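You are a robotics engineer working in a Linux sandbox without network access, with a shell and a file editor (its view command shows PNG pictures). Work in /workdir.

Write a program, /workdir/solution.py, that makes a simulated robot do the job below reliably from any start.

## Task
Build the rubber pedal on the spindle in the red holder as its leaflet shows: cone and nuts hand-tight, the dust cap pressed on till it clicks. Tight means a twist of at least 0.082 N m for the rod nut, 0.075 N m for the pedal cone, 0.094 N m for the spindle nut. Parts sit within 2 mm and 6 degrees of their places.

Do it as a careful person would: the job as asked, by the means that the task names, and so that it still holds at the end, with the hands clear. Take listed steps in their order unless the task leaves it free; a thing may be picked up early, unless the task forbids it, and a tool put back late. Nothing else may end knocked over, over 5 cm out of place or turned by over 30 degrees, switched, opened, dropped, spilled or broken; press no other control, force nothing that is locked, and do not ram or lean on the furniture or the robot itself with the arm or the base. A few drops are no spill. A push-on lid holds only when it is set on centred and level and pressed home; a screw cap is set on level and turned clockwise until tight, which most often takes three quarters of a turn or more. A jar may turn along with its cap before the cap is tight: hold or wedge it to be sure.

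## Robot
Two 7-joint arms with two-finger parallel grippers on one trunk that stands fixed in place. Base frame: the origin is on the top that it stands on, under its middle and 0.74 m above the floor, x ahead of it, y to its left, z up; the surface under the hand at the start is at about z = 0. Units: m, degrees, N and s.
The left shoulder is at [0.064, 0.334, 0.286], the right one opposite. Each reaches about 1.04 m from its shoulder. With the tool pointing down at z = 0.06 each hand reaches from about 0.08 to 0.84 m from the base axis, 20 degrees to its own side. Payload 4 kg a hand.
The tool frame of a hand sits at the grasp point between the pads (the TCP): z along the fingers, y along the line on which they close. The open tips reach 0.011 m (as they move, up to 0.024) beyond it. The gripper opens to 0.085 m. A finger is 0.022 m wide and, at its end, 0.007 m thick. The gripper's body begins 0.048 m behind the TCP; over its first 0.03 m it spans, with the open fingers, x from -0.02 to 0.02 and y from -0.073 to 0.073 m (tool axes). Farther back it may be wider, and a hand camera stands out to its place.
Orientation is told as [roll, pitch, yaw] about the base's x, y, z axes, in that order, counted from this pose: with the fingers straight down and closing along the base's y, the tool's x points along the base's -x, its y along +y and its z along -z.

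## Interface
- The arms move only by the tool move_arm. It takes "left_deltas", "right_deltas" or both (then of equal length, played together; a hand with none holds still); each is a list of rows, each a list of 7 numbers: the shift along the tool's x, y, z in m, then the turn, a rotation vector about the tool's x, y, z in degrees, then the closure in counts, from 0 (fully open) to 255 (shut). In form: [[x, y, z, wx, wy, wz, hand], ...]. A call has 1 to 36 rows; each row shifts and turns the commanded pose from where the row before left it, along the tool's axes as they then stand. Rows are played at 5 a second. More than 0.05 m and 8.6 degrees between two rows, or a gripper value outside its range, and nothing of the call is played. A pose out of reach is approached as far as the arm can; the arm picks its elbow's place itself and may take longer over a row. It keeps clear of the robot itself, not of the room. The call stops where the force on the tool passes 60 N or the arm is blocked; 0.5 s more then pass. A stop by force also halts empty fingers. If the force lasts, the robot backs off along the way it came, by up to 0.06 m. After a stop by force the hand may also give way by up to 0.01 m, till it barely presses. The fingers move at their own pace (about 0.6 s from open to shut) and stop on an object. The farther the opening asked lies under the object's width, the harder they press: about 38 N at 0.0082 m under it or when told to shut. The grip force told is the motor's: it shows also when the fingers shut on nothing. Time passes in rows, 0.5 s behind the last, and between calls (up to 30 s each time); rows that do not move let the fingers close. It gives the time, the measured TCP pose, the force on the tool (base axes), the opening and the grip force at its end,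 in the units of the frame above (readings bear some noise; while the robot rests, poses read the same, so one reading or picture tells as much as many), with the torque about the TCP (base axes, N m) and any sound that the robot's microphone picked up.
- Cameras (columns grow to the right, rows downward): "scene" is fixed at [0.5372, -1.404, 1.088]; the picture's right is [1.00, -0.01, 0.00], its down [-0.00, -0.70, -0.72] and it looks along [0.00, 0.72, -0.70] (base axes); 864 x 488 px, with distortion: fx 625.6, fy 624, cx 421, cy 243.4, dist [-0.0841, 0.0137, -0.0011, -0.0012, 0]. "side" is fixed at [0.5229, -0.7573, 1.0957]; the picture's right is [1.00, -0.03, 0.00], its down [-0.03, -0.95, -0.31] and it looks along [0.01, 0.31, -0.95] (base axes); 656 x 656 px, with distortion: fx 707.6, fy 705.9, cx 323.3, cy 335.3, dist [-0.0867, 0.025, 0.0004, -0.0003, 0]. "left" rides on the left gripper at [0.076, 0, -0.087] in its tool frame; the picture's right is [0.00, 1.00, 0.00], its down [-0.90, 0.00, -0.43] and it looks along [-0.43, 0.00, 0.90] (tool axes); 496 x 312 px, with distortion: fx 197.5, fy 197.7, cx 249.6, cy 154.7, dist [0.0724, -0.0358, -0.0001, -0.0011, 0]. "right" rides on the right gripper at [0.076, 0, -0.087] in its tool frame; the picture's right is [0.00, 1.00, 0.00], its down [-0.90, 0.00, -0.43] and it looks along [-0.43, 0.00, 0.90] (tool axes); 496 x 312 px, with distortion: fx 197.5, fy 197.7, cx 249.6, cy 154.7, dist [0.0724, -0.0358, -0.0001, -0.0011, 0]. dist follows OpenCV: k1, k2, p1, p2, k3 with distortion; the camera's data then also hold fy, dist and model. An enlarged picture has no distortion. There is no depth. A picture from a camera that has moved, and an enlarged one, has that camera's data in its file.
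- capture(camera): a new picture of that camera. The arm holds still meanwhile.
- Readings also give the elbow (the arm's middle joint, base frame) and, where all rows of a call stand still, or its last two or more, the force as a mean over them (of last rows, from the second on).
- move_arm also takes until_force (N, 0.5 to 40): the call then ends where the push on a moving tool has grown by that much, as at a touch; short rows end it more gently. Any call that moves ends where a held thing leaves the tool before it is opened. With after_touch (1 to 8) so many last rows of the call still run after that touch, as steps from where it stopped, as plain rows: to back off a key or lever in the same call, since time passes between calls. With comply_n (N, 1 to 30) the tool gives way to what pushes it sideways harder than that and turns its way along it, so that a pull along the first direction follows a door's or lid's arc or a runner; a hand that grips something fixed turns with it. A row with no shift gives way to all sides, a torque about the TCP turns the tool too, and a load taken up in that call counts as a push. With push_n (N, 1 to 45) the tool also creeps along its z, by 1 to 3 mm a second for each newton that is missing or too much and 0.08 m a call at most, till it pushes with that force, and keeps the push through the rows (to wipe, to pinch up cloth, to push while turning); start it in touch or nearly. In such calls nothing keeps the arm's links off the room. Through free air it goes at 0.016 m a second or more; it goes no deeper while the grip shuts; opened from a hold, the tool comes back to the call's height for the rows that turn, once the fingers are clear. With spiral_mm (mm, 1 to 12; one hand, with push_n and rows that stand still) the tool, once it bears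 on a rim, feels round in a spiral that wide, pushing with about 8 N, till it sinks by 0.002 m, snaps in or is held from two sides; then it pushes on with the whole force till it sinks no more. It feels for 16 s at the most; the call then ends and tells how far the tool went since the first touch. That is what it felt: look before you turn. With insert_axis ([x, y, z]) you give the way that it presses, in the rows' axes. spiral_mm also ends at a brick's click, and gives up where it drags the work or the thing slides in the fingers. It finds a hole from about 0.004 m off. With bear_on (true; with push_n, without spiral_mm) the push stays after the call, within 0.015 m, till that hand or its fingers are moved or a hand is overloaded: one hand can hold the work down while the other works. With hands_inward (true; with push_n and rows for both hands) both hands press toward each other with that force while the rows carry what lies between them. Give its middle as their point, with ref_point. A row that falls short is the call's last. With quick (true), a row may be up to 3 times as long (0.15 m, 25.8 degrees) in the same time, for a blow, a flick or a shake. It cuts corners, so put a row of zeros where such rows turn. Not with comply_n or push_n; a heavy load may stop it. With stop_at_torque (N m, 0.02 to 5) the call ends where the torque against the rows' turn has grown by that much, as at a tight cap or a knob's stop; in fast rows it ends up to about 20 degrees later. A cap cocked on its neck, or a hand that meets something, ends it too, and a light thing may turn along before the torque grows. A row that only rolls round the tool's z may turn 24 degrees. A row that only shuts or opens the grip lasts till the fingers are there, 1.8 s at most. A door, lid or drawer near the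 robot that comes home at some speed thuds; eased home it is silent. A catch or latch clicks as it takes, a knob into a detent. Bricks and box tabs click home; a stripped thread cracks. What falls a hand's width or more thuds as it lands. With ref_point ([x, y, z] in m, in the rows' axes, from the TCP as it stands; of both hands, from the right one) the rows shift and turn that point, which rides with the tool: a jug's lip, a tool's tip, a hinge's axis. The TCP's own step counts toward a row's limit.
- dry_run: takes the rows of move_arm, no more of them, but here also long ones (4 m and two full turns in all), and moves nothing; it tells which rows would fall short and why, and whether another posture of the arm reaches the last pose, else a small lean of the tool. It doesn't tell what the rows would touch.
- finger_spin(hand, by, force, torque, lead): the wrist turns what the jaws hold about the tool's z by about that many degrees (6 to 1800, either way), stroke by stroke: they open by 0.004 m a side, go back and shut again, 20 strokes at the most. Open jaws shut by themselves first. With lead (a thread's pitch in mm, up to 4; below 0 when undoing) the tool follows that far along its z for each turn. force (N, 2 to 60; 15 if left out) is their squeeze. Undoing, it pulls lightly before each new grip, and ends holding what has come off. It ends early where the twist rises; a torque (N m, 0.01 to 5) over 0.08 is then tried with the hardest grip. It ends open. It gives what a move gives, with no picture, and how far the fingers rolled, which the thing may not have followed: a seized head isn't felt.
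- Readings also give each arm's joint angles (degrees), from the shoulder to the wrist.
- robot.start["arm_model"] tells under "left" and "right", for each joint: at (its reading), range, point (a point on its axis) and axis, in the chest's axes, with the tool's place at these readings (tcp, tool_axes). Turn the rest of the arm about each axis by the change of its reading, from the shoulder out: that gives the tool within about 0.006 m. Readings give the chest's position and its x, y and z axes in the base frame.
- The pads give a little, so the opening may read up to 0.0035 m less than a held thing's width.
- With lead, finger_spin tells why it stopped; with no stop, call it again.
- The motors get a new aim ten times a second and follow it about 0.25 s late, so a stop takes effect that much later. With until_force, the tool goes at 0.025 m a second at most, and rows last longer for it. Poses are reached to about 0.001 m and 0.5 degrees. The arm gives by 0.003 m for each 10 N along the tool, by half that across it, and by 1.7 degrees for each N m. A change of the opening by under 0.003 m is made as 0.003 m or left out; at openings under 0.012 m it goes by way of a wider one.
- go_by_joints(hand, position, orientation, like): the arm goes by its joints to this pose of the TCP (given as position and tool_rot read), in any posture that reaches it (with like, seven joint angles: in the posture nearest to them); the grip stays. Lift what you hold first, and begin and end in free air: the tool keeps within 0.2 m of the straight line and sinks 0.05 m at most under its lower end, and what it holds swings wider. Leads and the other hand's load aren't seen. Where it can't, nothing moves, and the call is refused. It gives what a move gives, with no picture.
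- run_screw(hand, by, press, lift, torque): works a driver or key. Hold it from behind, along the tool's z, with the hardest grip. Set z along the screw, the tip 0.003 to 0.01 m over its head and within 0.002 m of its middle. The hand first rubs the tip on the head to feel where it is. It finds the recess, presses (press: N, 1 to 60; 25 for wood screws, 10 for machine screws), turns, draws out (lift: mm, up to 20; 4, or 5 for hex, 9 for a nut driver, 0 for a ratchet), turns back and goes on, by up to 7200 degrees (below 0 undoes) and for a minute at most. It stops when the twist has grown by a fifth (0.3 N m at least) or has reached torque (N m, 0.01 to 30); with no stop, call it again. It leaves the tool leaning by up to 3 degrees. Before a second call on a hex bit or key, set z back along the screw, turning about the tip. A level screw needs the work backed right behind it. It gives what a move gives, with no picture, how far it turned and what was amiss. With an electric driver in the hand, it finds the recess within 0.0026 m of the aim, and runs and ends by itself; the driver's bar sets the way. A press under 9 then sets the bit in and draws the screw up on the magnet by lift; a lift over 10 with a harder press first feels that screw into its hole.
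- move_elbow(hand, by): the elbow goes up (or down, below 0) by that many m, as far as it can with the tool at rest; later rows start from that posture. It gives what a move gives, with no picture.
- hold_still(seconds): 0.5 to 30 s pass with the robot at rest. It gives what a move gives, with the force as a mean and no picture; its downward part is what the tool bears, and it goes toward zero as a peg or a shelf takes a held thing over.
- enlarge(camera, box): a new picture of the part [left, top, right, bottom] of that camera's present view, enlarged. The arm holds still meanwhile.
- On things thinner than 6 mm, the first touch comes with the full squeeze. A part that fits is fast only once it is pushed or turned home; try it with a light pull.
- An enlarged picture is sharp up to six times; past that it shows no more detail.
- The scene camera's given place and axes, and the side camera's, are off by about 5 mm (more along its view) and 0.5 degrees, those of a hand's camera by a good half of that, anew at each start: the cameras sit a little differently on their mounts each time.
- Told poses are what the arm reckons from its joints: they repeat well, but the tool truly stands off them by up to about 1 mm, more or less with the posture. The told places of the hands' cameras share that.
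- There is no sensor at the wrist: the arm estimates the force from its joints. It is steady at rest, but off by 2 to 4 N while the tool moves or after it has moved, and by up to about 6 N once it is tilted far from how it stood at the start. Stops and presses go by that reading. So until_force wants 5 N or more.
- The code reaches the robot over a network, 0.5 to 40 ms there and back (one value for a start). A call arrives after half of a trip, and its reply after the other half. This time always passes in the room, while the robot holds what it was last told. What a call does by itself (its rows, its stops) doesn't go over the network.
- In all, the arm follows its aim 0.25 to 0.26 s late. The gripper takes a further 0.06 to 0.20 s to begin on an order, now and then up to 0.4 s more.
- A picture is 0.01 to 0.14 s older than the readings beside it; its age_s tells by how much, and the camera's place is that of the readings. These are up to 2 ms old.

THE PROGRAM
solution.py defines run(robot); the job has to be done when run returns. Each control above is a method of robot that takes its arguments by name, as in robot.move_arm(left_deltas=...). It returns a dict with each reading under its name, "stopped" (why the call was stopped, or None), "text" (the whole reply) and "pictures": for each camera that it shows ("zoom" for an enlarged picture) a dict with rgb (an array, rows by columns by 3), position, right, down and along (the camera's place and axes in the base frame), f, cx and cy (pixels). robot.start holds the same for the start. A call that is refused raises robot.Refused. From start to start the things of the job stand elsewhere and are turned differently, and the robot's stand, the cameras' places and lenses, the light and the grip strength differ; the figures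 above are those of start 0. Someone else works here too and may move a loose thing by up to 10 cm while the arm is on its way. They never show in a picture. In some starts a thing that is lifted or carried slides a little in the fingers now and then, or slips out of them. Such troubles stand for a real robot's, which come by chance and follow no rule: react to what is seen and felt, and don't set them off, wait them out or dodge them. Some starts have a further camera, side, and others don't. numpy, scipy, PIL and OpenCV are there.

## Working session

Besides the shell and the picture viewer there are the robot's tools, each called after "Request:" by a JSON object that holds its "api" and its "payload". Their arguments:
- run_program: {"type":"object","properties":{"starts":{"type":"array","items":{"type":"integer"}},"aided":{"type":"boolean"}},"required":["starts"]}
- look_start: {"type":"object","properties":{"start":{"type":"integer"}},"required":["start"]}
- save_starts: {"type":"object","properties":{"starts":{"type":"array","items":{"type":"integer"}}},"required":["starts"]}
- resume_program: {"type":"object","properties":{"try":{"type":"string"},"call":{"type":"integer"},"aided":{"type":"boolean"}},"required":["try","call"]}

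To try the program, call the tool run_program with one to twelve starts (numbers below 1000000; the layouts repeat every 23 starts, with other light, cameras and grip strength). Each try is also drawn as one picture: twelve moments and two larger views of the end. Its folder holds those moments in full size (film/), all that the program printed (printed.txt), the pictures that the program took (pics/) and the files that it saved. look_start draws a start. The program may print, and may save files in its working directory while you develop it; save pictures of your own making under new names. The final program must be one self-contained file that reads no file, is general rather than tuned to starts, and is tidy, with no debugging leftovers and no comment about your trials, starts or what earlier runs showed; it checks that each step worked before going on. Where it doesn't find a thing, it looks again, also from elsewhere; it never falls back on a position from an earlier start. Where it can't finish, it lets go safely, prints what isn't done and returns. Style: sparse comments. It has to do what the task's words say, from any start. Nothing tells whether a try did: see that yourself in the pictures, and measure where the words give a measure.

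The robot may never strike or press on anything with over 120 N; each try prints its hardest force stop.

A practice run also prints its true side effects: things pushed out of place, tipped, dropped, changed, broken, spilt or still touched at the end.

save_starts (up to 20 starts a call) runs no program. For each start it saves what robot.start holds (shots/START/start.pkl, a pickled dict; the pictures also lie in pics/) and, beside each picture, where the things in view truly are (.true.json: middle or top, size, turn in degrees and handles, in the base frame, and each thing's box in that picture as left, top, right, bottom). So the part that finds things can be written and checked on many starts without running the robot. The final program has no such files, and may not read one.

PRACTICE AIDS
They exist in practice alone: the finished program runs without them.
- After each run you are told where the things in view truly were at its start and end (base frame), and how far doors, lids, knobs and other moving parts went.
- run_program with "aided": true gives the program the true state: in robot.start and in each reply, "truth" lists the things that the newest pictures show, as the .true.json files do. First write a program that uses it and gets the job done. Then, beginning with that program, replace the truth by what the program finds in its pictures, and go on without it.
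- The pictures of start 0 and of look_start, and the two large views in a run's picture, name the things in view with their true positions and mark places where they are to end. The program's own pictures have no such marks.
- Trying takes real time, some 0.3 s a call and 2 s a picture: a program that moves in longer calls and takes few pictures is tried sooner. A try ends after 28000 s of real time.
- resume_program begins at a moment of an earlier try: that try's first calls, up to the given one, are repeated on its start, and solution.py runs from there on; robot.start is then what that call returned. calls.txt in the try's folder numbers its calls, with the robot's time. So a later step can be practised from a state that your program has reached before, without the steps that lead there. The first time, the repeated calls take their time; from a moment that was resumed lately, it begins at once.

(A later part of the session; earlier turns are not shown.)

```bash
cd /workdir && cat src/c_space.py src/d_parts.py src/e_bench.py
```

```text
# Room for the hand. The hand is a cloud of points, the things round it are rounded boxes.

def box_points(xs, ys, zs, spacing):
    axes = [np.linspace(a, b, int(np.ceil(abs(b - a) / spacing)) + 1) for a, b in (xs, ys, zs)]
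    grid = np.stack(np.meshgrid(*axes, indexing='ij'), -1)
    shell = np.ones(grid.shape[:3], bool)
    shell[1:-1, 1:-1, 1:-1] = False
    return grid[shell]


BODY = np.vstack([box_points((-20, 20), (-24, 24), (-60, -60), 6),
                  box_points((68, 102), (-13, 13), (-115, -82), 12),
                  box_points((42, 82), (-50, 50), (-170, -126), 20),
                  box_points((-58, -34), (-18, 18), (-125, -84), 13),
                  *(circle(r, z, n=16)[:, :3] for r, z in ((36, -76), (39, -95), (40, -120), (46, -150), (46, -190),
                                                          (46, -240), (55, -290)))])


def finger_points(gap):
    tip, points = tip_reach(gap), []
    for back in (0, 3, 7, 12, 17, 22, 27, 32, 37, 43, 50, 57):
        wide = np.interp(back, [20, 22, 37, 43], [11, 13.5, 13.5, 19.5])
        outer = np.interp(back, [15, 17, 37, 46], [7.5, 14, 14, 31])
        points.append(box_points((-wide, wide), (gap / 2, gap / 2 + outer), (tip - back, tip - back), 5.6 + back / 10))
    elbow = np.interp(gap, [0, 85], [63, 74])
    points = np.vstack(points + [box_points((-10, 10), (40, elbow), (-92, -52), 20)])
    return np.vstack([points, points * [1, -1, 1]])


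def solids(pose, *shapes):
    """Rows for Space. A shape is (x, y, half length, half width, rounding, low, high) in the frame of pose."""
    return [[*pose([x, y, (low + high) / 2]), *pose.R.ravel(), a, b, (high - low) / 2, r] for x, y, a, b, r, low, high in shapes]


def distances(points, rows):
    """From each solid to each point, below zero inside."""
    local = np.abs((points - rows[:, None, :3]) @ rows[:, 3:12].reshape(-1, 3, 3)) - rows[:, None, 12:15]
    side = np.hypot(*np.maximum(local[..., :2], 0).transpose(2, 0, 1)) + np.minimum(local[..., :2].max(2), 0) - rows[:, 15:]
    end = local[..., 2]
    return np.hypot(np.maximum(side, 0), np.maximum(end, 0)) + np.minimum(np.maximum(side, end), 0)


class Space:
    """Tells where the hand, at some opening and perhaps with a load, is clear of the solids and the bench."""

    def __init__(self, hand, rows, gap, load=np.zeros((0, 3))):
        self.hand, self.rows, self.cloud = hand, np.array(rows), np.vstack([finger_points(gap), BODY, load])
        self.extent = np.linalg.norm(self.rows[:, 12:15], axis=1) + self.rows[:, 15]

    def clearance(self, tool, enough=25.):
        points = tool(self.cloud)
        outside = np.maximum(points.min(0) - self.rows[:, :3], self.rows[:, :3] - points.max(0))
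        near = self.rows[np.linalg.norm(np.maximum(outside, 0), axis=1) < self.extent + enough]
        forearm = np.linspace(tool([0, 0, -WRIST_TO_TCP]), self.hand.posture(tool)[3], 4)
        return min(distances(points, near).min(initial=enough), distances(forearm, self.rows).min() - 55)

    def lowest(self, tool):
        return tool(self.cloud)[:, 2].min()

    def between(self, a, b):
        first, last = self.hand.unwound(a), self.hand.unwound(b)
        n = int(np.ceil((np.linalg.norm(b.p - a.p) + 2 * np.linalg.norm(last - first)) / 12)) + 1
        return [Pose(a.p + (b.p - a.p) * s, attitude(first + (last - first) * s)) for s in np.linspace(0, 1, n + 1)[1:]]

    def passable(self, path, want):
        """Whether the way is in reach and keeps its distance, which near its ends may be as small as it is there."""
        ends = [(end, min(self.clearance(end), self.lowest(end)) - 1) for end in (path[0], path[-1])]
        poses = [pose for a, b in zip(path, path[1:]) for pose in self.between(a, b)]
        spans = [self.hand.posture(end)[0] for end, _ in ends]
        if not all(self.hand.reaches(pose, min(0, 728 - max(spans))) for pose in poses):
            return False
        for pose in poses[3::4] + poses:
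            need = min(want, *(room + 0.15 * np.linalg.norm((pose.p - end.p)[:2]) for end, room in ends))
            if min(self.clearance(pose), self.lowest(pose)) < need:
                return False
        return True

    def raised(self, pose, level, angles=None):
        """The pose with its lowest point lifted to level, drawn in toward the shoulder as far as the reach asks."""
        pose = Pose(pose.p, pose.R if angles is None else attitude(angles))
        pose = pose.moved(UP * max(0., level - self.lowest(pose)))
        inward = -toward(bearing(pose([0, 0, -WRIST_TO_TCP]) - self.hand.shoulder))
        for _ in range(40):
            if self.hand.posture(pose)[0] < 725:
                break
            pose = pose.moved(4 * inward)
        return pose

    def way(self, start, goal, floor):
        """The poses of a free way, which crosses the bench no lower than floor."""
        apart = goal.p - start.p
        for want in (18, 9):
            if min(self.lowest(start), self.lowest(goal)) > floor or np.linalg.norm(apart[:2]) < 25:
                if self.passable([start, goal], want):
                    return [goal]
            for sideways, level in itertools.product((0, -90, 90, -180, 180), (floor, 165, 215, 290)):
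                a, b = self.raised(start, level), self.raised(goal, level)
                angles = (self.hand.unwound(a) + self.hand.unwound(b)) / 2
                middle = Pose((a.p + b.p) / 2 + sideways * toward(bearing(apart) + 90), attitude(angles))
                path = [start, a, self.raised(middle, level), b, goal]
                if self.passable(path, want):
                    return path[1:]
        raise Trouble('there is no free way for the hand')


# The parts. Each has its origin in the middle of its underside.

ROD, SPINDLE_TOP, ROD_TOP = 29., 139.5, 83.
BOLTS = np.array([(x, y, 11.3) for x in (-49., 49.) for y in (-27., 27.)])
BOLT_HEADS = np.vstack([hexagon(9.85, bolt[2], bolt[:2]) for bolt in BOLTS])
HOLDER_SHAPES = [(0, 0, 57, 35, 0, 0, 11.5), (0, 0, 13, 13, 0, 0, 30), (0, 0, 0, 0, 4, 0, SPINDLE_TOP),
                 *((x, 0, 6, 19, 0, 0, 37) for x in (-ROD, ROD)),
                 *((x, y, 6, 2.5, 0, 0, 47) for x in (-ROD, ROD) for y in (-16.5, 16.5))]
PLATE = polygon([side * (vec(ROD, 0) + 13.2 * toward(a)[:2]) for side in (1, -1) for a in range(-90, 91, 30)], 3, 2.)


def foot(top, eye):
    """The lower edge of the sides under an anticlockwise top edge, where they face the eye."""
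    sight = eye - top[:, :3]
    facing = sight[:, 0] * top[:, 4] - sight[:, 1] * top[:, 3] > 0.2 * np.abs(sight[:, 2])
    return top[facing] * [1, 1, 0, 1, 1, 1]


def uprights(corners, height, eye, n=12):
    """The upright edges of a box that the eye sees."""
    corners = np.array(corners, float)
    along, sight = np.roll(corners, -1, 0) - corners, eye - np.c_[corners, np.full(len(corners), height)]
    along /= np.linalg.norm(along, axis=1, keepdims=True)
    facing = sight[:, 0] * along[:, 1] - sight[:, 1] * along[:, 0] > 0.1 * np.abs(sight[:, 2])
    seen = corners[facing | np.roll(facing, 1)]
    return np.vstack([np.zeros((0, 6))] + [line([*c, 0], [*c, height], n, 0.05) for c in seen])


def round_outline(height, radius, *inner):
    def outline(eye):
        top = circle(radius, height, n=48)
        steep = np.linalg.norm(eye[:2]) < 0.15 * (eye[2] - height) + radius
        sides = [] if steep or height < 5 else [flanks(eye, radius, 0, height, n=int(height / 2.5))]
        return np.vstack([top, *(circle(r, height, n=28) for r in inner), foot(top, eye), *sides])
    return outline


def nut_outline(flats, hole, height):
    return lambda eye: np.vstack([hexagon(flats, height), circle(hole, height, n=20), foot(hexagon(flats, height), eye)])


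def tip_outline(radius, flat, height, centre=(0, 0)):
    """The chamfered end of the spindle or of a rod."""
    def outline(eye):
        rim = circle(radius, height - radius + flat, centre, 32)
        far = (rim[:, :2] - centre) @ (eye[:2] - centre) < 0.2 * radius * (eye[2] - height)
        return np.vstack([circle(flat, height, centre, 24), rim[far]])
    return outline


def cap_outline(eye):
    shoulder = circle(14.7, 27.3, n=48)
    return np.vstack([circle(13.6, 29.85, n=64), shoulder[shoulder[:, :2] @ eye[:2] > 5 * eye[2]]])


def inner_plate_outline(eye):
    return np.vstack([PLATE, circle(4.65, 3, n=24)])


def outer_plate_outline(eye):
    return np.vstack([PLATE, circle(9.15, 3, n=32), circle(3.3, 3, (-ROD, 0), 16), circle(3.3, 3, (ROD, 0), 16)])


def block_top_outline(eye):
    half = [(-12, -12.3), (13, -12.3), (13, -8), (6, -8)]
    return polygon(half + [(x, -y) for x, y in half[::-1]], 66, 1.2)


def block_outline(eye):
    corners = [(-12, -12.3), (13, -12.3), (13, 12.3), (-12, 12.3)]
    return np.vstack([block_top_outline(eye), circle(3.35, 66, n=24), uprights(corners, 66, eye),
                      foot(polygon(corners, 66, 2.), eye)])


def reflector_outline(eye):
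    corners = [(-1.65, -7.25), (1.65, -7.25), (1.65, 7.25), (-1.65, 7.25)]
    top = polygon(corners, 50.3, 0.9)
    return np.vstack([top, uprights(corners, 50.3, eye), foot(top, eye)])


def rods_outline(eye):
    return np.vstack([ROD_END(eye - [x, 0, 0]) + [x, 0, 0, 0, 0, 0] for x in (-ROD, ROD)])


SPINDLE, ROD_END = tip_outline(4, 2.6, SPINDLE_TOP), tip_outline(3, 1.7, ROD_TOP)


class Kind:
    """What the parts of one name have in common.

    face: points on its top, and tone: their tone less the bench's. rest: the height of the underside as the part is
    laid out. period: the turn after which it looks the same, 0 if round. holds: pairs of a heading in its frame and the
    width across it there. pinch: the height where the pads bear. depth: how far they reach below that.
    """

    def __init__(self, name, outline, shapes, face, tone, rest, period, holds, pinch, depth):
        self.name, self.outline, self.shapes, self.face, self.tone = name, outline, shapes, face[:, :3], tone
        self.rest, self.period, self.holds, self.pinch, self.depth = rest, period, holds, pinch, depth
        self.height = max(shape[6] for shape in shapes)
        self.hull = np.vstack([circle(r + 1e-3, z, (x + i * a, y + j * b), 8 if r else 1)[:, :3]
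                               for x, y, a, b, r, low, high in shapes for z in np.linspace(low, high, 2 + int((high - low) / 12))
                               for i in np.linspace(-1, 1, 1 + int(np.ceil(a / 5))) for j in np.linspace(-1, 1, 1 + int(np.ceil(b / 5)))])


def round_kind(name, radius, height, inner, tone, rest, pinch, depth, outline=None):
    return Kind(name, outline or round_outline(height, radius, *inner), [(0, 0, 0, 0, radius, 0, height)],
                circle((radius + inner[-1]) / 2, height), tone, rest, 0, [(a, 2 * radius) for a in range(0, 360, 15)], pinch, depth)


def nut_kind(name, flats, hole, height, tone):
    return Kind(name, nut_outline(flats, hole, height), [(0, 0, 0, 0, flats / 3 ** 0.5, 0, height)],
                circle((flats / 2 + hole) / 2 + 0.2, height), tone, 0, 60, [(a, flats) for a in range(30, 390, 60)], height / 2 + 1, height / 2 - 1)


STEEL, BLACK = (0.35, 0.23, 0.12), (-0.55, 0.2, 0.16)
SEAL = round_kind('dust seal', 12, 4, [6.1, 7], (0.07, 0.85, -0.52), 19, 2, 4.5)
RACE = round_kind('ball race', 10.3, 3.2, [6.5], (0.18, 0.38, -0.19), 19, 2, 4.5)
WASHER = round_kind('brass washer', 8.7, 2, [4.7], (0, 0.47, -0.8), 19, 1, 2.5)
BARREL = round_kind('barrel', 8.3, 66, [5.75], STEEL, 0, 56, 12)
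CUP = round_kind('race cup', 12.6, 11, [11.6], (-0.27, 0.68, -0.34), 0, 8, 3.5)
CONE = round_kind('cone', 9.4, 13.5, [4.6], BLACK, 0, 9, 4)
CAP = round_kind('dust cap', 14.7, 32, [0], STEEL, 0, 21, 7, cap_outline)
ROD_NUT = nut_kind('rod nut', 11.7, 3.35, 8, STEEL)
SPINDLE_NUT = nut_kind('spindle nut', 13, 4.75, 6.9, BLACK)
INNER_PLATE = Kind('inner plate', inner_plate_outline,
                   [(0, 0, ROD, 0, 13.2, 0, 3), (-ROD, 0, 0, 0, 3, 0, ROD_TOP), (ROD, 0, 0, 0, 3, 0, ROD_TOP)],
                   oblong(20, 9, 3, 5), STEEL, 3.7, 180, [(90, 2 * ROD + 6), (270, 2 * ROD + 6)], 71, 12)
OUTER_PLATE = Kind('outer plate', outer_plate_outline, [(0, 0, ROD, 0, 13.2, 0, 3)],
                   oblong(20, 11, 3, 5), STEEL, 12, 180, [(0, 26.4), (180, 26.4)], 1.5, 4.5)
BLOCK = Kind('tread block', block_outline, [(0.5, 0, 12.5, 12, 0, 0, 66)],
             oblong(4.7, 9, 66, 3), BLACK, 0, 360, [(0, 24), (180, 24)], 56, 12)
REFLECTOR = Kind('reflector', reflector_outline, [(0, 0, 1.7, 7.3, 0, 0, 50.5)], oblong(0.5, 6, 50.3), (0.24, 0.63, -0.58),
                 5, 180, [(0, 14.7), (180, 14.7), (90, 3.4), (270, 3.4)], 45, 7)
KIT = {SEAL: 1, RACE: 2, INNER_PLATE: 1, BARREL: 1, BLOCK: 2, REFLECTOR: 2, OUTER_PLATE: 1, ROD_NUT: 2, CUP: 1, CONE: 1,
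       WASHER: 1, SPINDLE_NUT: 1, CAP: 1}
PEG = [(0, 0, 0, 0, 32, -19, -10), (0, 0, 0, 0, 4, -10, 5)]
SUPPORTS = {SEAL: PEG, RACE: PEG, WASHER: PEG, REFLECTOR: [(0, 0, 26, 19, 0, -5, 17)],
            OUTER_PLATE: [(x, 0, 4, 22, 0, -12, -0.5) for x in (-15.7, 15.7)]}


class Part:
    def __init__(self, kind, pose):
        self.kind, self.fitted, self.support = kind, False, []
        self.lay(pose)

    def lay(self, pose):
        """Notes where the part lies loose. Its stand, if it is on one, stays there once the part is taken."""
        self.pose = pose
        if pose.p[2] > self.kind.rest - 3:
            self.support = solids(pose, *SUPPORTS.get(self.kind, ()))

    @property
    def top(self):
        return self.pose([0, 0, self.kind.height])

    def solids(self):
        return solids(self.pose, *self.kind.shapes)


def search(view, outline, starts, shifts, blur):
    """The best of the poses under any of the shifts, and how well it lies on the picture's edges."""
    found = []
    for start in starts:
        model = placed(outline(start.inverse()(view.camera.p)), start)
        scores = view.agreement(model + np.pad(shifts, ((0, 0), (0, 3)))[:, None], blur)
        found.append((start.moved(shifts[scores.argmax()]), float(scores.max())))
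    return max(found, key=lambda f: f[1])


def spot(view, outline, start, half, spread, turns=(0,)):
    """Finds a thing that stands within half of where it is expected; returns its pose and the share of it on edges."""
    pixel = np.linalg.norm(view.camera.p - start.p) / view.f
    step = max(2 * pixel, half / 16)
    starts = [Pose(start.p, start.R @ about_z(angle)) for angle in turns]
    pose, _ = search(view, outline, starts, lattice(steps(half, step), steps(half, step), [0]), 0.7 * step / pixel)
    return fit_pose([view], outline, pose, spread, reaches=(4, 3, 2.5, 2))


class Bench:
    """Knows what stands where, and takes the hand round it."""

    def __init__(self, robot):
        self.robot, self.hand = robot, Hand(robot, 'right')
        self.camera = Camera(self.hand)
        self.parts, self.scenery = [], {}
        self.holder = self.held = self.grip = None

    def obstacles(self, without=()):
        rows = [row for group in [*self.scenery.values(), *(part.support for part in self.parts)] for row in group]
        return rows + [row for part in self.parts if part is not self.held and part not in without for row in part.solids()]

    def hidden(self, points, eye, without=()):
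        """Which of the points lie behind something as seen from the eye."""
        sight = (eye - points) / np.linalg.norm(eye - points, axis=1, keepdims=True)
        rays = points[:, None] + sight[:, None] * np.arange(2, min(260, np.linalg.norm(eye - points[0])), 2.5)[:, None]
        rows = np.array(self.obstacles(without))
        rows = rows[distances(rays.mean(0), rows).min(1) < np.linalg.norm(np.ptp(points, axis=0)) + 3]
        return (distances(rays.reshape(-1, 3), rows) < 0).any(0).reshape(len(points), -1).any(1)

    def visible(self, outline, pose, without):
        """The outline of a thing near pose, less what other things hide of it."""
        def trimmed(eye):
            model = outline(eye)
            shown = ~self.hidden(pose(model[:, :3]), pose(eye), without)
            return model[shown] if shown.sum() > 11 else model
        return trimmed

    def space(self):
        load = self.grip(self.held.kind.hull) if self.held else np.zeros((0, 3))
        return Space(self.hand, self.obstacles(), self.hand.gap, load)

    def travel(self, goal, floor=105.):
        self.hand.move(*self.space().way(self.hand.pose, goal, floor))
        self.hand.raise_elbow()

    def overlook(self, point, distance, heading=None, aside=(0, 0, 0), without=()):
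        """Brings the camera as nearly over the point as the reach and the room allow."""
        space, ahead = self.space(), bearing(point - self.hand.shoulder)
        heading = ahead if heading is None else ahead + wrap(heading - ahead)
        options = sorted(itertools.product((0, 40, 80, 130, 200), (0, 45, -45), (0, 40, 80, 130), (0, 15, 30, 45), steps(150, 30)),
                         key=lambda o: o[0] + abs(o[1]) / 9 + o[2] + o[3] + abs(ahead + o[4] - heading) / 3)
        for back, way, higher, tilt, side in options:
            eye = point + aside + (distance + higher) * UP - back * toward(ahead + way)
            tool = self.camera.tool_for(eye, [ahead + side, tilt, 0])
            if self.hand.reaches(tool, 6) and self.sees(tool, point) and min(space.clearance(tool), space.lowest(tool) - 50) > 19:
                if not self.hidden(point[None], eye, without)[0]:
                    return self.travel(tool)
        raise Trouble('a place cannot be looked at')

    def sees(self, tool, point):
        u, v = self.camera.pixel(tool, point) / self.camera.lens['rgb'].shape[1::-1]
        return 0.15 < u < 0.85 and 0.12 < v < 0.52

    def park_left_hand(self):
        left = Hand(self.robot, 'left')
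        out = toward(bearing(left.pose.p - left.shoulder))
        left.play(left.rows(left.shoulder * [1, 1, 0] + 200 * out + 500 * UP, left.angles, 40))

    def find_holder(self):
        """Looks over the bench for a red thing with the holder's four bolts."""
        for ahead, out in ((-10, 500), (20, 450), (-40, 450), (0, 620)):
            eye = self.hand.shoulder * [1, 1, 0] + out * toward(ahead) + 480 * UP
            self.hand.move(self.camera.tool_for(eye, [ahead, 15 + (out > 600) * 25, 0]))
            self.hand.raise_elbow()
            below = Pose(eye * [1, 1, 0] + 90 * toward(ahead))
            image, mask, places = self.camera.look(self.hand.pose([0, 0, 300]), 1000).top_down(below, (400, 400), 2.)
            r, g, b = image.transpose(2, 0, 1)
            red = cv2.morphologyEx(np.uint8(mask & (r > 1.5 * g) & (g < 1.35 * b) & (r > 40)), cv2.MORPH_CLOSE, np.ones((5, 5)))
            count, labels = cv2.connectedComponents(red)
            middles = [places[labels == k].mean(0) for k in range(1, count) if 900 < (labels == k).sum() < 3500]
            found = [self.camera.look(m, 90).matches(BOLT_HEADS, Pose(m), (25, 25), 0.8, steps(90, 2))[0] for m in middles]
            pose, score = max(found, key=lambda f: f[1], default=(None, 0))
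            if score > 0.6:
                outward = pose.R[:, 1] @ (pose.p - self.hand.shoulder) > 0
                self.holder = Pose(pose.p, pose.R @ about_z(0 if outward else 180))
                self.scenery['holder'] = solids(self.holder, *HOLDER_SHAPES)
                return
        raise Trouble('the red holder was not found')

    def calibrate(self):
        """Finds how the camera sits on the hand, and where the holder is, from views all round the holder."""
        sightings, ahead = [], bearing(self.holder.p - self.hand.shoulder)
        for side, tilt, out, z in ((-110, 0, 30, 265), (-100, 30, 0, 300), (-50, 0, 60, 265), (-10, 30, -40, 300),
                                   (0, 0, 0, 290), (50, 0, 50, 265), (70, 25, 0, 320), (100, 0, 30, 290)):
            tool = self.camera.tool_for(self.holder.p + out * toward(ahead + side) + z * UP, [ahead + side, tilt, 0])
            if not self.hand.reaches(tool) or self.space().clearance(tool) < 12:
                continue
            self.travel(tool)
            view = self.camera.look(self.holder(BOLTS), 14)
            pose, _ = view.matches(BOLT_HEADS, self.holder, (14, 14), 0.5, steps(3, 1.5))[0]
            pose, share = fit_pose([view], lambda eye: BOLT_HEADS, pose, [2, 2, 4, 2, 2, 2], BOLTS.mean(0))
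            if share < 0.6:
                continue
            sightings += [(view, bolt, view.project(pose(bolt))) for bolt in BOLTS]
            foot = Pose(pose.p, self.holder.R)
            view = self.camera.look(foot(SPINDLE_TOP * UP), 11)
            pose, share = spot(view, SPINDLE, foot, 4, [1, 1, 1, 0, 0, 0])
            if share > 0.5:
                sightings.append((view, SPINDLE_TOP * UP, view.project(pose(SPINDLE_TOP * UP))))
        if len(sightings) < 16:
            raise Trouble('the holder was not seen well enough')

        def unknowns(x):
            return Pose(x[:3], turn(x[3:6])), Pose(self.holder.p + x[6:9], about_z(self.holder.yaw + x[9]))

        def misses(x):
            correction, holder = unknowns(x)
            out = []
            for view, point, pixel in sightings:
                view.camera = view.told @ correction
                out.append((view.project(holder(point)) - pixel) / view.f * np.linalg.norm(holder(point) - view.camera.p))
            return np.r_[np.ravel(out) / 0.25, x / [3, 3, 3, 0.4, 0.4, 0.4, 10, 10, 0.3, 3]]

        self.camera.correction, self.holder = unknowns(least_squares(misses, np.zeros(10), loss='soft_l1').x)
        self.scenery['holder'] = solids(self.holder, *HOLDER_SHAPES)
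```

```bash
cd /workdir && cat src/f_finding.py src/g_handling.py
```

```text
# The leaflet is an A3 board that leans back by 30 degrees; its frame is in the middle of its lower edge.

SLOPE = Pose([0, 0, 3], turn([-30, 0, 0]))


def leaflet_rim(margin):
    x, z = 210 + margin, -margin
    return SLOPE(np.vstack([line((-x, 0, z), (x, 0, z), 30, 0.02), *(line((s * x, 0, 0), (s * x, 0, 150), 10, 0.05) for s in (-1, 1))])[:, :3])


def leaflet_solids(pose):
    back = [(0, 150 - y, 211, y, 0, 0, 258 - 3.46 * y) for y in (15, 30, 45, 60, 72)]
    return solids(pose @ SLOPE, (0, 2, 211, 4, 0, -2, 298)) + solids(pose, *back)


STATIONS = [(200, -40, 15, 20), (40, -80, 15, 10), (80, -160, 90, 10), (80, 0, 90, 20), (-280, -120, 60, 10),
            (-320, 70, 45, 20), (-340, 30, 0, 10)]


class Finder(Bench):
    """Finds the leaflet and the loose parts."""

    def __init__(self, robot):
        super().__init__(robot)
        self.green, self.rejected = None, []

    def greenness(self, view, points):
        return np.exp(-0.5 * (((view.tones(points) - self.green)[..., 1:] / 0.09) ** 2).sum(-1))

    def likeness(self, view, kind, pose):
        off = np.median(view.tones(pose(kind.face)), 0) - self.green - kind.tone
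        return np.exp(-0.5 * ((off / [0.5, 0.13, 0.2]) ** 2).sum())

    def find_leaflet(self, views):
        ring = self.holder(np.vstack([circle(radius, 0)[:, :3] for radius in (80, 100, 120)]))
        self.green = np.median(np.vstack([view.tones(ring)[view.inside(view.project(ring))] for view in views]), 0)
        best = vec(0, 180, 0)
        for half, step in (((150, 100, 30), (15, 10, 3)), ((16, 12, 4), (2, 2, 1))):
            options = best + lattice(*map(steps, half, step))
            poses = [self.holder @ Pose([u, v, 0], about_z(yaw)) for u, v, yaw in options]
            inner, outer = (np.array([pose(rim) for pose in poses]) for rim in (leaflet_rim(-step[1]), leaflet_rim(step[1])))
            scores = sum(((self.greenness(view, outer) - self.greenness(view, inner))
                          * view.inside(view.project(inner)) * view.inside(view.project(outer))).mean(1) for view in views)
            best = options[scores.argmax()]
        log('leaflet', best, scores.max())
        if scores.max() < 0.5:
            raise Trouble('the leaflet was not found')
        leaflet = poses[scores.argmax()]
        self.scenery['leaflet'] = leaflet_solids(leaflet) + solids(leaflet, (0, 400, 900, 200, 0, 0, 1200))

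    def merit(self, views, kind, pose):
        """Refines the pose in each view that shows it; returns the best, and how sure the best two are of the part."""
        found = []
        for view in views:
            if view.inside(view.project(pose(kind.face)), 8).all() and not self.hidden(pose(kind.face[:1]), view.camera.p, self.parts).any():
                seen, share = fit_pose([view], kind.outline, pose, [1, 1, 0.1, 0, 0, 3 * bool(kind.period)], reaches=(3, 2))
                model = placed(kind.outline(seen.inverse()(view.camera.p)), seen)
                found.append((seen, view.agreement(model, 0.5) * self.likeness(view, kind, seen)))
        found = sorted(found, key=lambda f: -f[1])[:2] or [(pose, 0.)]
        return found[0][0], 0.7 * found[0][1] + 0.3 * found[-1][1] * (0.8 if len(found) == 1 else 1)

    def candidates(self, views, kind, rest):
        """The places in the panoramas that look like the part, the likeliest first."""
        model = kind.outline(400 * UP)
        size = np.linalg.norm(model[:, :2], axis=1).max()
        pixel = np.clip(size / 20, 0.6, 1.5)
        yaws = np.arange(0, kind.period or 1, min(12, 130 * pixel / size))
        found = []
        for view in views:
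            near, far = view.on_level(view.size * [[0.5, 1], [0.5, 0]], model[0, 2])
            frame = Pose((near + far) / 2 * [1, 1, 0] + (self.holder.p[2] + rest) * UP, about_z(bearing(far - near)))
            peaks = view.matches(model, frame, (np.linalg.norm(far - near) / 2, 380), pixel, yaws, 60)
            peaks = [(pose, score * self.likeness(view, kind, pose)) for pose, score in peaks]
            peaks = [peak for peak in peaks if peak[1] > 0.1 and not self.hidden(peak[0](kind.face[:1]), view.camera.p, self.parts).any()]
            found += [self.merit(views, kind, pose) for pose, _ in sorted(peaks, key=lambda peak: -peak[1])[:5]]
        return sorted(found, key=lambda f: -f[1])

    def survey(self, shift=(0, 0, 0)):
        """Panoramas of the whole bench, from stations in the holder's frame: x, y, heading and tilt."""
        views = []
        self.hand.grip(85)
        for x, y, heading, tilt in STATIONS:
            tool = self.camera.tool_for(self.holder(vec(x, y, 420) + shift), [self.holder.yaw + heading, tilt, 0])
            if self.hand.reaches(tool) and self.space().clearance(tool) > 20:
                self.travel(tool)
                views.append(self.camera.panorama())
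        return views

    def gather(self, views, wanted):
        """Adds parts to the known ones until there are as many of each kind as wanted, the surest first."""
        found = [(kind, pose, merit - max(0, np.linalg.norm(pose.p - self.holder.p) - 330) / 1000)
                 for kind in set(wanted) for pose, merit in self.candidates(views, kind, kind.rest)]
        for kind, pose, merit in sorted(found, key=lambda f: -f[2]):
            if merit > 0.3 and kind in wanted and self.vacant(kind, pose):
                log('found', kind.name, pose.p, pose.yaw, merit)
                self.parts.append(Part(kind, pose))
                wanted.remove(kind)

    def vacant(self, kind, pose):
        rows = self.scenery['holder'] + [row for part in self.parts for row in part.solids()]
        footprints = np.array(rows)
        footprints[:, 14] = 200
        return distances(pose(kind.face), footprints).min() > 0 and not any(
            kind is other and np.linalg.norm(pose.p - place) < 5 for other, place in self.rejected)

    def take_stock(self):
        wanted = [kind for kind, count in KIT.items() for _ in range(count)]
        for shift in ((0, 0, 0), (-50, -40, -50), (40, -30, -30)):
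            views = self.survey(shift)
            if 'leaflet' not in self.scenery:
                self.find_leaflet(views)
            self.gather(views, wanted)
            if not wanted:
                return
        raise Trouble('not found: ' + ', '.join(kind.name for kind in wanted))

    def find_again(self, part):
        """Looks for a part that is not where it was: first round that place, then all over the bench."""
        kind, place = part.kind, part.pose.p * [1, 1, 0]
        self.parts.remove(part)
        self.hand.grip(85)
        wanted, views = [kind], []
        for aside in (-60, 60):
            self.overlook(place + aside * toward(bearing(place - self.hand.shoulder)), 370, aside=-70 * toward(bearing(place - self.hand.shoulder)), without=self.parts)
            views.append(self.camera.panorama())
        self.gather(views, wanted)
        for shift in ((0, 0, 0), (-50, -40, -50)):
            if wanted:
                self.gather(self.survey(shift), wanted)
        if wanted:
            raise Trouble(f'the {kind.name} was not found again')
        return self.parts[-1]


def grip_for(kind, heading, width, tilt, roll=0.):
    """The part's pose in the tool's frame. Of a tilted pad only the lower corner reaches the part."""
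    s, c = np.sin(np.radians(tilt)), np.cos(np.radians(tilt))
    if kind.depth < 22 * s:
        x, back = kind.depth / (2 * s) - 11, kind.depth / (2 * c)
    else:
        x, back = 0., (kind.depth - 11 * s) / c
    R = attitude([heading, tilt, roll])
    return Pose(kind.pinch * UP - R @ [x, 0, tip_reach(width) - back], R).inverse()


class Place:
    """Where a part goes: its seat, the height at which it meets its guide, and the guide's outline and pose."""

    def __init__(self, seat, entry, outline, guide):
        self.seat, self.entry, self.outline, self.guide = seat, entry, outline, guide


class Handler(Finder):
    """Picks parts up and brings them over their places."""

    def sight(self, part, heading):
        """Measures a loose part from above; returns the view if it is there."""
        kind = part.kind
        self.overlook(part.top, 185, heading, without=[part])
        view = self.camera.look(part.pose(kind.hull), 12)
        turns = [a + b for a in (range(0, 360, 90) if kind is BLOCK else [0]) for b in steps(6 * bool(kind.period), 6)]
        outline = self.visible(kind.outline, part.pose, [part])
        pose, share = spot(view, outline, part.pose, 8, [1, 1, 0.3, 0, 0, 3 * bool(kind.period)], turns)
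        log('sight', kind.name, pose.p, pose.yaw, share, self.likeness(view, kind, pose), show=(view, outline, pose))
        if share > 0.45 and self.likeness(view, kind, pose) > 0.1:
            part.lay(pose)
            return view
        return None

    def seatings(self, kind, grip, width, seat):
        """The ways to hold the part at its seat: cost, the part's pose, and how far above it the hand must let go."""
        space, options = Space(self.hand, self.obstacles(), width + 6), []
        for yaw in np.arange(0, 360, kind.period or 15):
            pose = seat @ Pose([0, 0, 0], about_z(yaw))
            tool = pose @ grip.inverse()
            if not (self.hand.reaches(tool, 4) and self.hand.reaches(tool.moved((160 - seat.p[2]) * UP), 4)):
                continue
            for above in (0, 2, 4, 6, 9, 12, 15, 18, 22, 26, 30, 35, 40, 45):
                room = space.clearance(tool.moved(above * UP))
                if room > 1.5:
                    twist = abs(self.hand.posture(tool)[2])
                    options.append((2 * above + 3 * max(0, 4 - room) + twist / 15 + max(0, twist - 120) / 3, pose, above))
                    break
        return sorted(options, key=lambda o: o[0])

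    def plan_grip(self, part, seat):
        """The best way to take the part: its pose in the tool's frame, and the width between the pads."""
        kind, options = part.kind, []
        for (heading, width), tilt, roll in itertools.product(kind.holds, range(0, 55, 5), (0, -4, 4, -8, 8, -12, 12)):
            grip = grip_for(kind, heading, width, tilt, roll)
            tool = part.pose @ grip.inverse()
            if (roll == 0 or kind is OUTER_PLATE) and self.hand.reaches(tool, 3) and self.hand.reaches(tool.moved(30 * UP), 3):
                twist = abs(self.hand.posture(tool)[2])
                cost = tilt / 2 + 8 * abs(roll) + twist / 20 + max(0, twist - 130) / 3 + 40 * (width < 6)
                options.append((cost, grip, width, tool, (heading * bool(kind.period), tilt, roll)))
        best, spaces, seated = (np.inf,), {}, {}
        for cost, grip, width, tool, key in sorted(options, key=lambda o: o[0]):
            if cost >= best[0]:
                break
            if key not in seated:
                seated[key] = min((o[0] for o in self.seatings(kind, grip, width, seat)), default=np.inf)
            cost += seated[key]
            if cost < best[0]:
                space = spaces.setdefault(width, Space(self.hand, self.obstacles([part]), width + 11))
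                room = min(space.clearance(tool), 2 * space.clearance(tool.moved(30 * UP)) - 4)
                blind = self.hidden(part.pose(kind.face[::3]), tool(self.camera.mount.p) + 18 * UP, [part]).mean()
                cost += 4 * max(0, 9 - room) + 15 * blind if room > 1 else np.inf
                best = min(best, (cost, grip, width, room), key=lambda o: o[0])
        if best[0] == np.inf:
            raise Trouble(f'the {kind.name} cannot be reached')
        log('grip', kind.name, best[0], angles_of((part.pose @ best[1].inverse()).R), best[2], 'room', best[3])
        return best[1:3]

    def fetch(self, kind, seat):
        """Takes up the nearest loose part of the kind."""
        part = min((part for part in self.parts if part.kind is kind and not part.fitted),
                   key=lambda part: np.linalg.norm(part.pose.p - self.hand.shoulder))
        for _ in range(4):
            above = self.sight(part, None)
            if above:
                return self.pick(part, seat, above)
            self.rejected.append((kind, part.pose.p))
            part = self.find_again(part)
        raise Trouble(f'the {kind.name} was not found again')

    def pick(self, part, seat, above):
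        hand, kind = self.hand, part.kind
        grip, width = self.plan_grip(part, seat)
        hand.grip(width + 11)
        lift = (kind.height - kind.pinch + kind.depth + 10) * UP
        self.travel((part.pose @ grip.inverse()).moved(lift))
        view = self.camera.look(part.pose(kind.hull), 5)
        outline = self.visible(kind.outline, part.pose, [part])
        near, share = spot(view, outline, part.pose, 2, [1, 1, 0.3, 0, 0, 2 * bool(kind.period)])
        log('hover', near.p - part.pose.p, share, show=(view, outline, near))
        if share < 0.3:
            raise Trouble(f'the {kind.name} has been moved')
        start = Pose((near.p + part.pose.p) / 2, near.R)
        part.pose, share = fit_pose([above, view], outline, start, [1, 1, 1, 0, 0, 2 * bool(kind.period)])
        log('both', part.pose.p, part.pose.yaw, share)
        tool = part.pose @ grip.inverse()
        hand.settle(tool.moved(lift), 0.5)
        for _ in range(2):
            if not hand.shift(tool.p - hand.pose.p, 3, until_force=8):
                break
        log('at', tool.inverse()(hand.pose.p))
        if np.linalg.norm(hand.pose.p - tool.p) > 2.2:
            raise Trouble(f'the hand met something on its way to the {kind.name}')
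        before = hand.pose
        hand.grip(max(width - 10, 0))
        log('gap', hand.gap, hand.squeeze, hand.force)
        self.width = width
        if not self.holding():
            raise Trouble(f'the {kind.name} was not gripped')
        self.held, self.grip = part, before.inverse() @ part.pose
        self.grip.p[1] -= self.grip(kind.pinch * UP)[1]
        hand.shift((35 if kind is REFLECTOR else 14) * UP, 3)
        self.check_grip()

    def holding(self):
        return max(self.width - 4.5, 1.2) < self.hand.gap < self.width + 2.5

    def check_grip(self):
        """Measures how the part sits in the fingers."""
        hand, kind = self.hand, self.held.kind
        if not self.holding():
            raise Trouble(f'the {kind.name} has slipped out')
        view = self.camera.look((hand.pose @ self.grip)(kind.hull), 5)
        pivot, axes = kind.pinch * UP, hand.pose.R
        pose, score = search(view, kind.outline, [hand.pose @ self.grip], lattice(steps(1.5, 0.25), steps(0.5, 0.25), [0]) @ axes.T, 2.)
        pose, share = fit_pose([view], kind.outline, pose, [1, 0.4, 0.02, 0.3, 0.3, 0.7], pivot, (4, 3, 2.5, 2), axes)
        loose, _ = fit_pose([view], kind.outline, pose, [3, 0.4, 3, 0.3, 2, 0.7], pivot, (4, 3, 2.5, 2), axes)
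        grip = hand.pose.inverse() @ pose
        log('held', grip(pivot) - self.grip(pivot), Rotation.from_matrix(grip.R @ self.grip.R.T).as_rotvec(degrees=True), score, share, hand.gap, 'loose', (hand.pose.inverse() @ loose)(pivot) - grip(pivot), angle_of(loose.R.T @ pose.R), show=(view, kind.outline, pose))
        self.grip = grip

    def bring(self, place):
        """Holds the part just over its guide. Returns its pose at the seat, and how far above that to let go."""
        hand, kind = self.hand, self.held.kind
        options = self.seatings(kind, self.grip, self.width, place.seat)
        if not options:
            raise Trouble(f'the {kind.name} cannot be set on as it is held')
        _, pose, above = options[0]
        log('seat', angles_of((pose @ self.grip.inverse()).R), above)
        points = place.guide(place.outline(300 * UP)[:, :3])
        self.travel(self.lookout((pose @ self.grip.inverse()).R, points))
        view = self.camera.look(points, 5)
        seen, share = spot(view, place.outline, place.guide, 2.5, [1, 1, 0.3, 0, 0, 2 * (kind in (OUTER_PLATE, REFLECTOR))])
        log('target', seen.p - place.guide.p, wrap(seen.yaw - place.guide.yaw), share, show=(view, place.outline, seen))
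        if share > 0.4:
            pose = seen @ place.guide.inverse() @ pose
        hover = pose.moved((self.holder.p[2] + place.entry + 5 - pose.p[2]) * UP)
        self.travel((hover @ self.grip.inverse()).moved(6 * UP))
        self.check_grip()
        hand.settle(hover @ self.grip.inverse())
        log('settled', (hand.pose @ self.grip).p - hover.p)
        return pose, above

    def lookout(self, R, points):
        """A pose of the tool from which the camera sees the points past the load, as steeply as may be."""
        space, middle = self.space(), points.mean(0)
        load = self.grip(self.held.kind.hull)
        blind = self.camera.pixel(Pose([0, 0, 0]), np.vstack([load, finger_points(self.hand.gap)]))
        heading = angles_of(R)[0]
        for out, aside, up in sorted(lattice(range(0, 130, 10), (0, -25, 25, -50, 50), range(125, 290, 15)),
                                     key=lambda o: np.hypot(o[0], o[1]) + o[2] / 4):
            eye = middle + about_z(heading) @ [out, aside, up]
            tool = Pose(eye - R @ self.camera.mount.p, R)
            uv = self.camera.pixel(tool, points[::4])
            if uv[:, 1].min() > 12 and np.linalg.norm(uv[:, None] - blind, axis=2).min() > 10:
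                if self.hand.reaches(tool, 2) and space.clearance(tool) > 15 and space.lowest(tool) > 105:
                    return tool
        raise Trouble('the pedal cannot be seen past the part')

    def height(self):
        return (self.hand.pose @ self.grip).p[2] - self.holder.p[2]

    def sink(self, z, step=1.):
        """Lowers the held part to the height z; tells whether it got there."""
        for _ in range(4):
            before = self.height()
            stopped = self.hand.shift((z - before) * UP, step, until_force=8)
            log('sink', z, '->', (self.hand.pose @ self.grip).p - self.holder.p, self.hand.force, stopped)
            if not self.holding():
                raise Trouble(f'the {self.held.kind.name} has slipped out')
            if not stopped or before - self.height() < 2 or self.height() < z + 1.5:
                break
        return self.height() < z + 1.8

    def enter(self, z, depth):
        """Threads the part on at the height z, feeling round a little if it stands on the guide's end."""
        hand = self.hand
        start, angles = hand.aim, hand.angles
        for offset in ((0, 0), (1.5, 0), (-1.5, 0), (0, 1.5), (0, -1.5), (3, 0), (-3, 0)):
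            if any(offset):
                hand.play(hand.rows(start + about_z(angles[0]) @ [*offset, 0], angles, 3) + hand.rest(1))
            if self.sink(z - depth) or self.height() < z - 3:
                return
        raise Trouble(f'the {self.held.kind.name} does not go on')

    def let_go(self):
        self.hand.grip(self.width + 6)
        self.held.pose, self.held = self.hand.pose @ self.grip, None
        self.rise()

    def rise(self):
        """Draws the hand straight up until it is clear of the pedal."""
        tool = self.space().raised(self.hand.pose, 160.)
        self.hand.shift((tool.p[2] - self.hand.pose.p[2]) * UP, 8)
```

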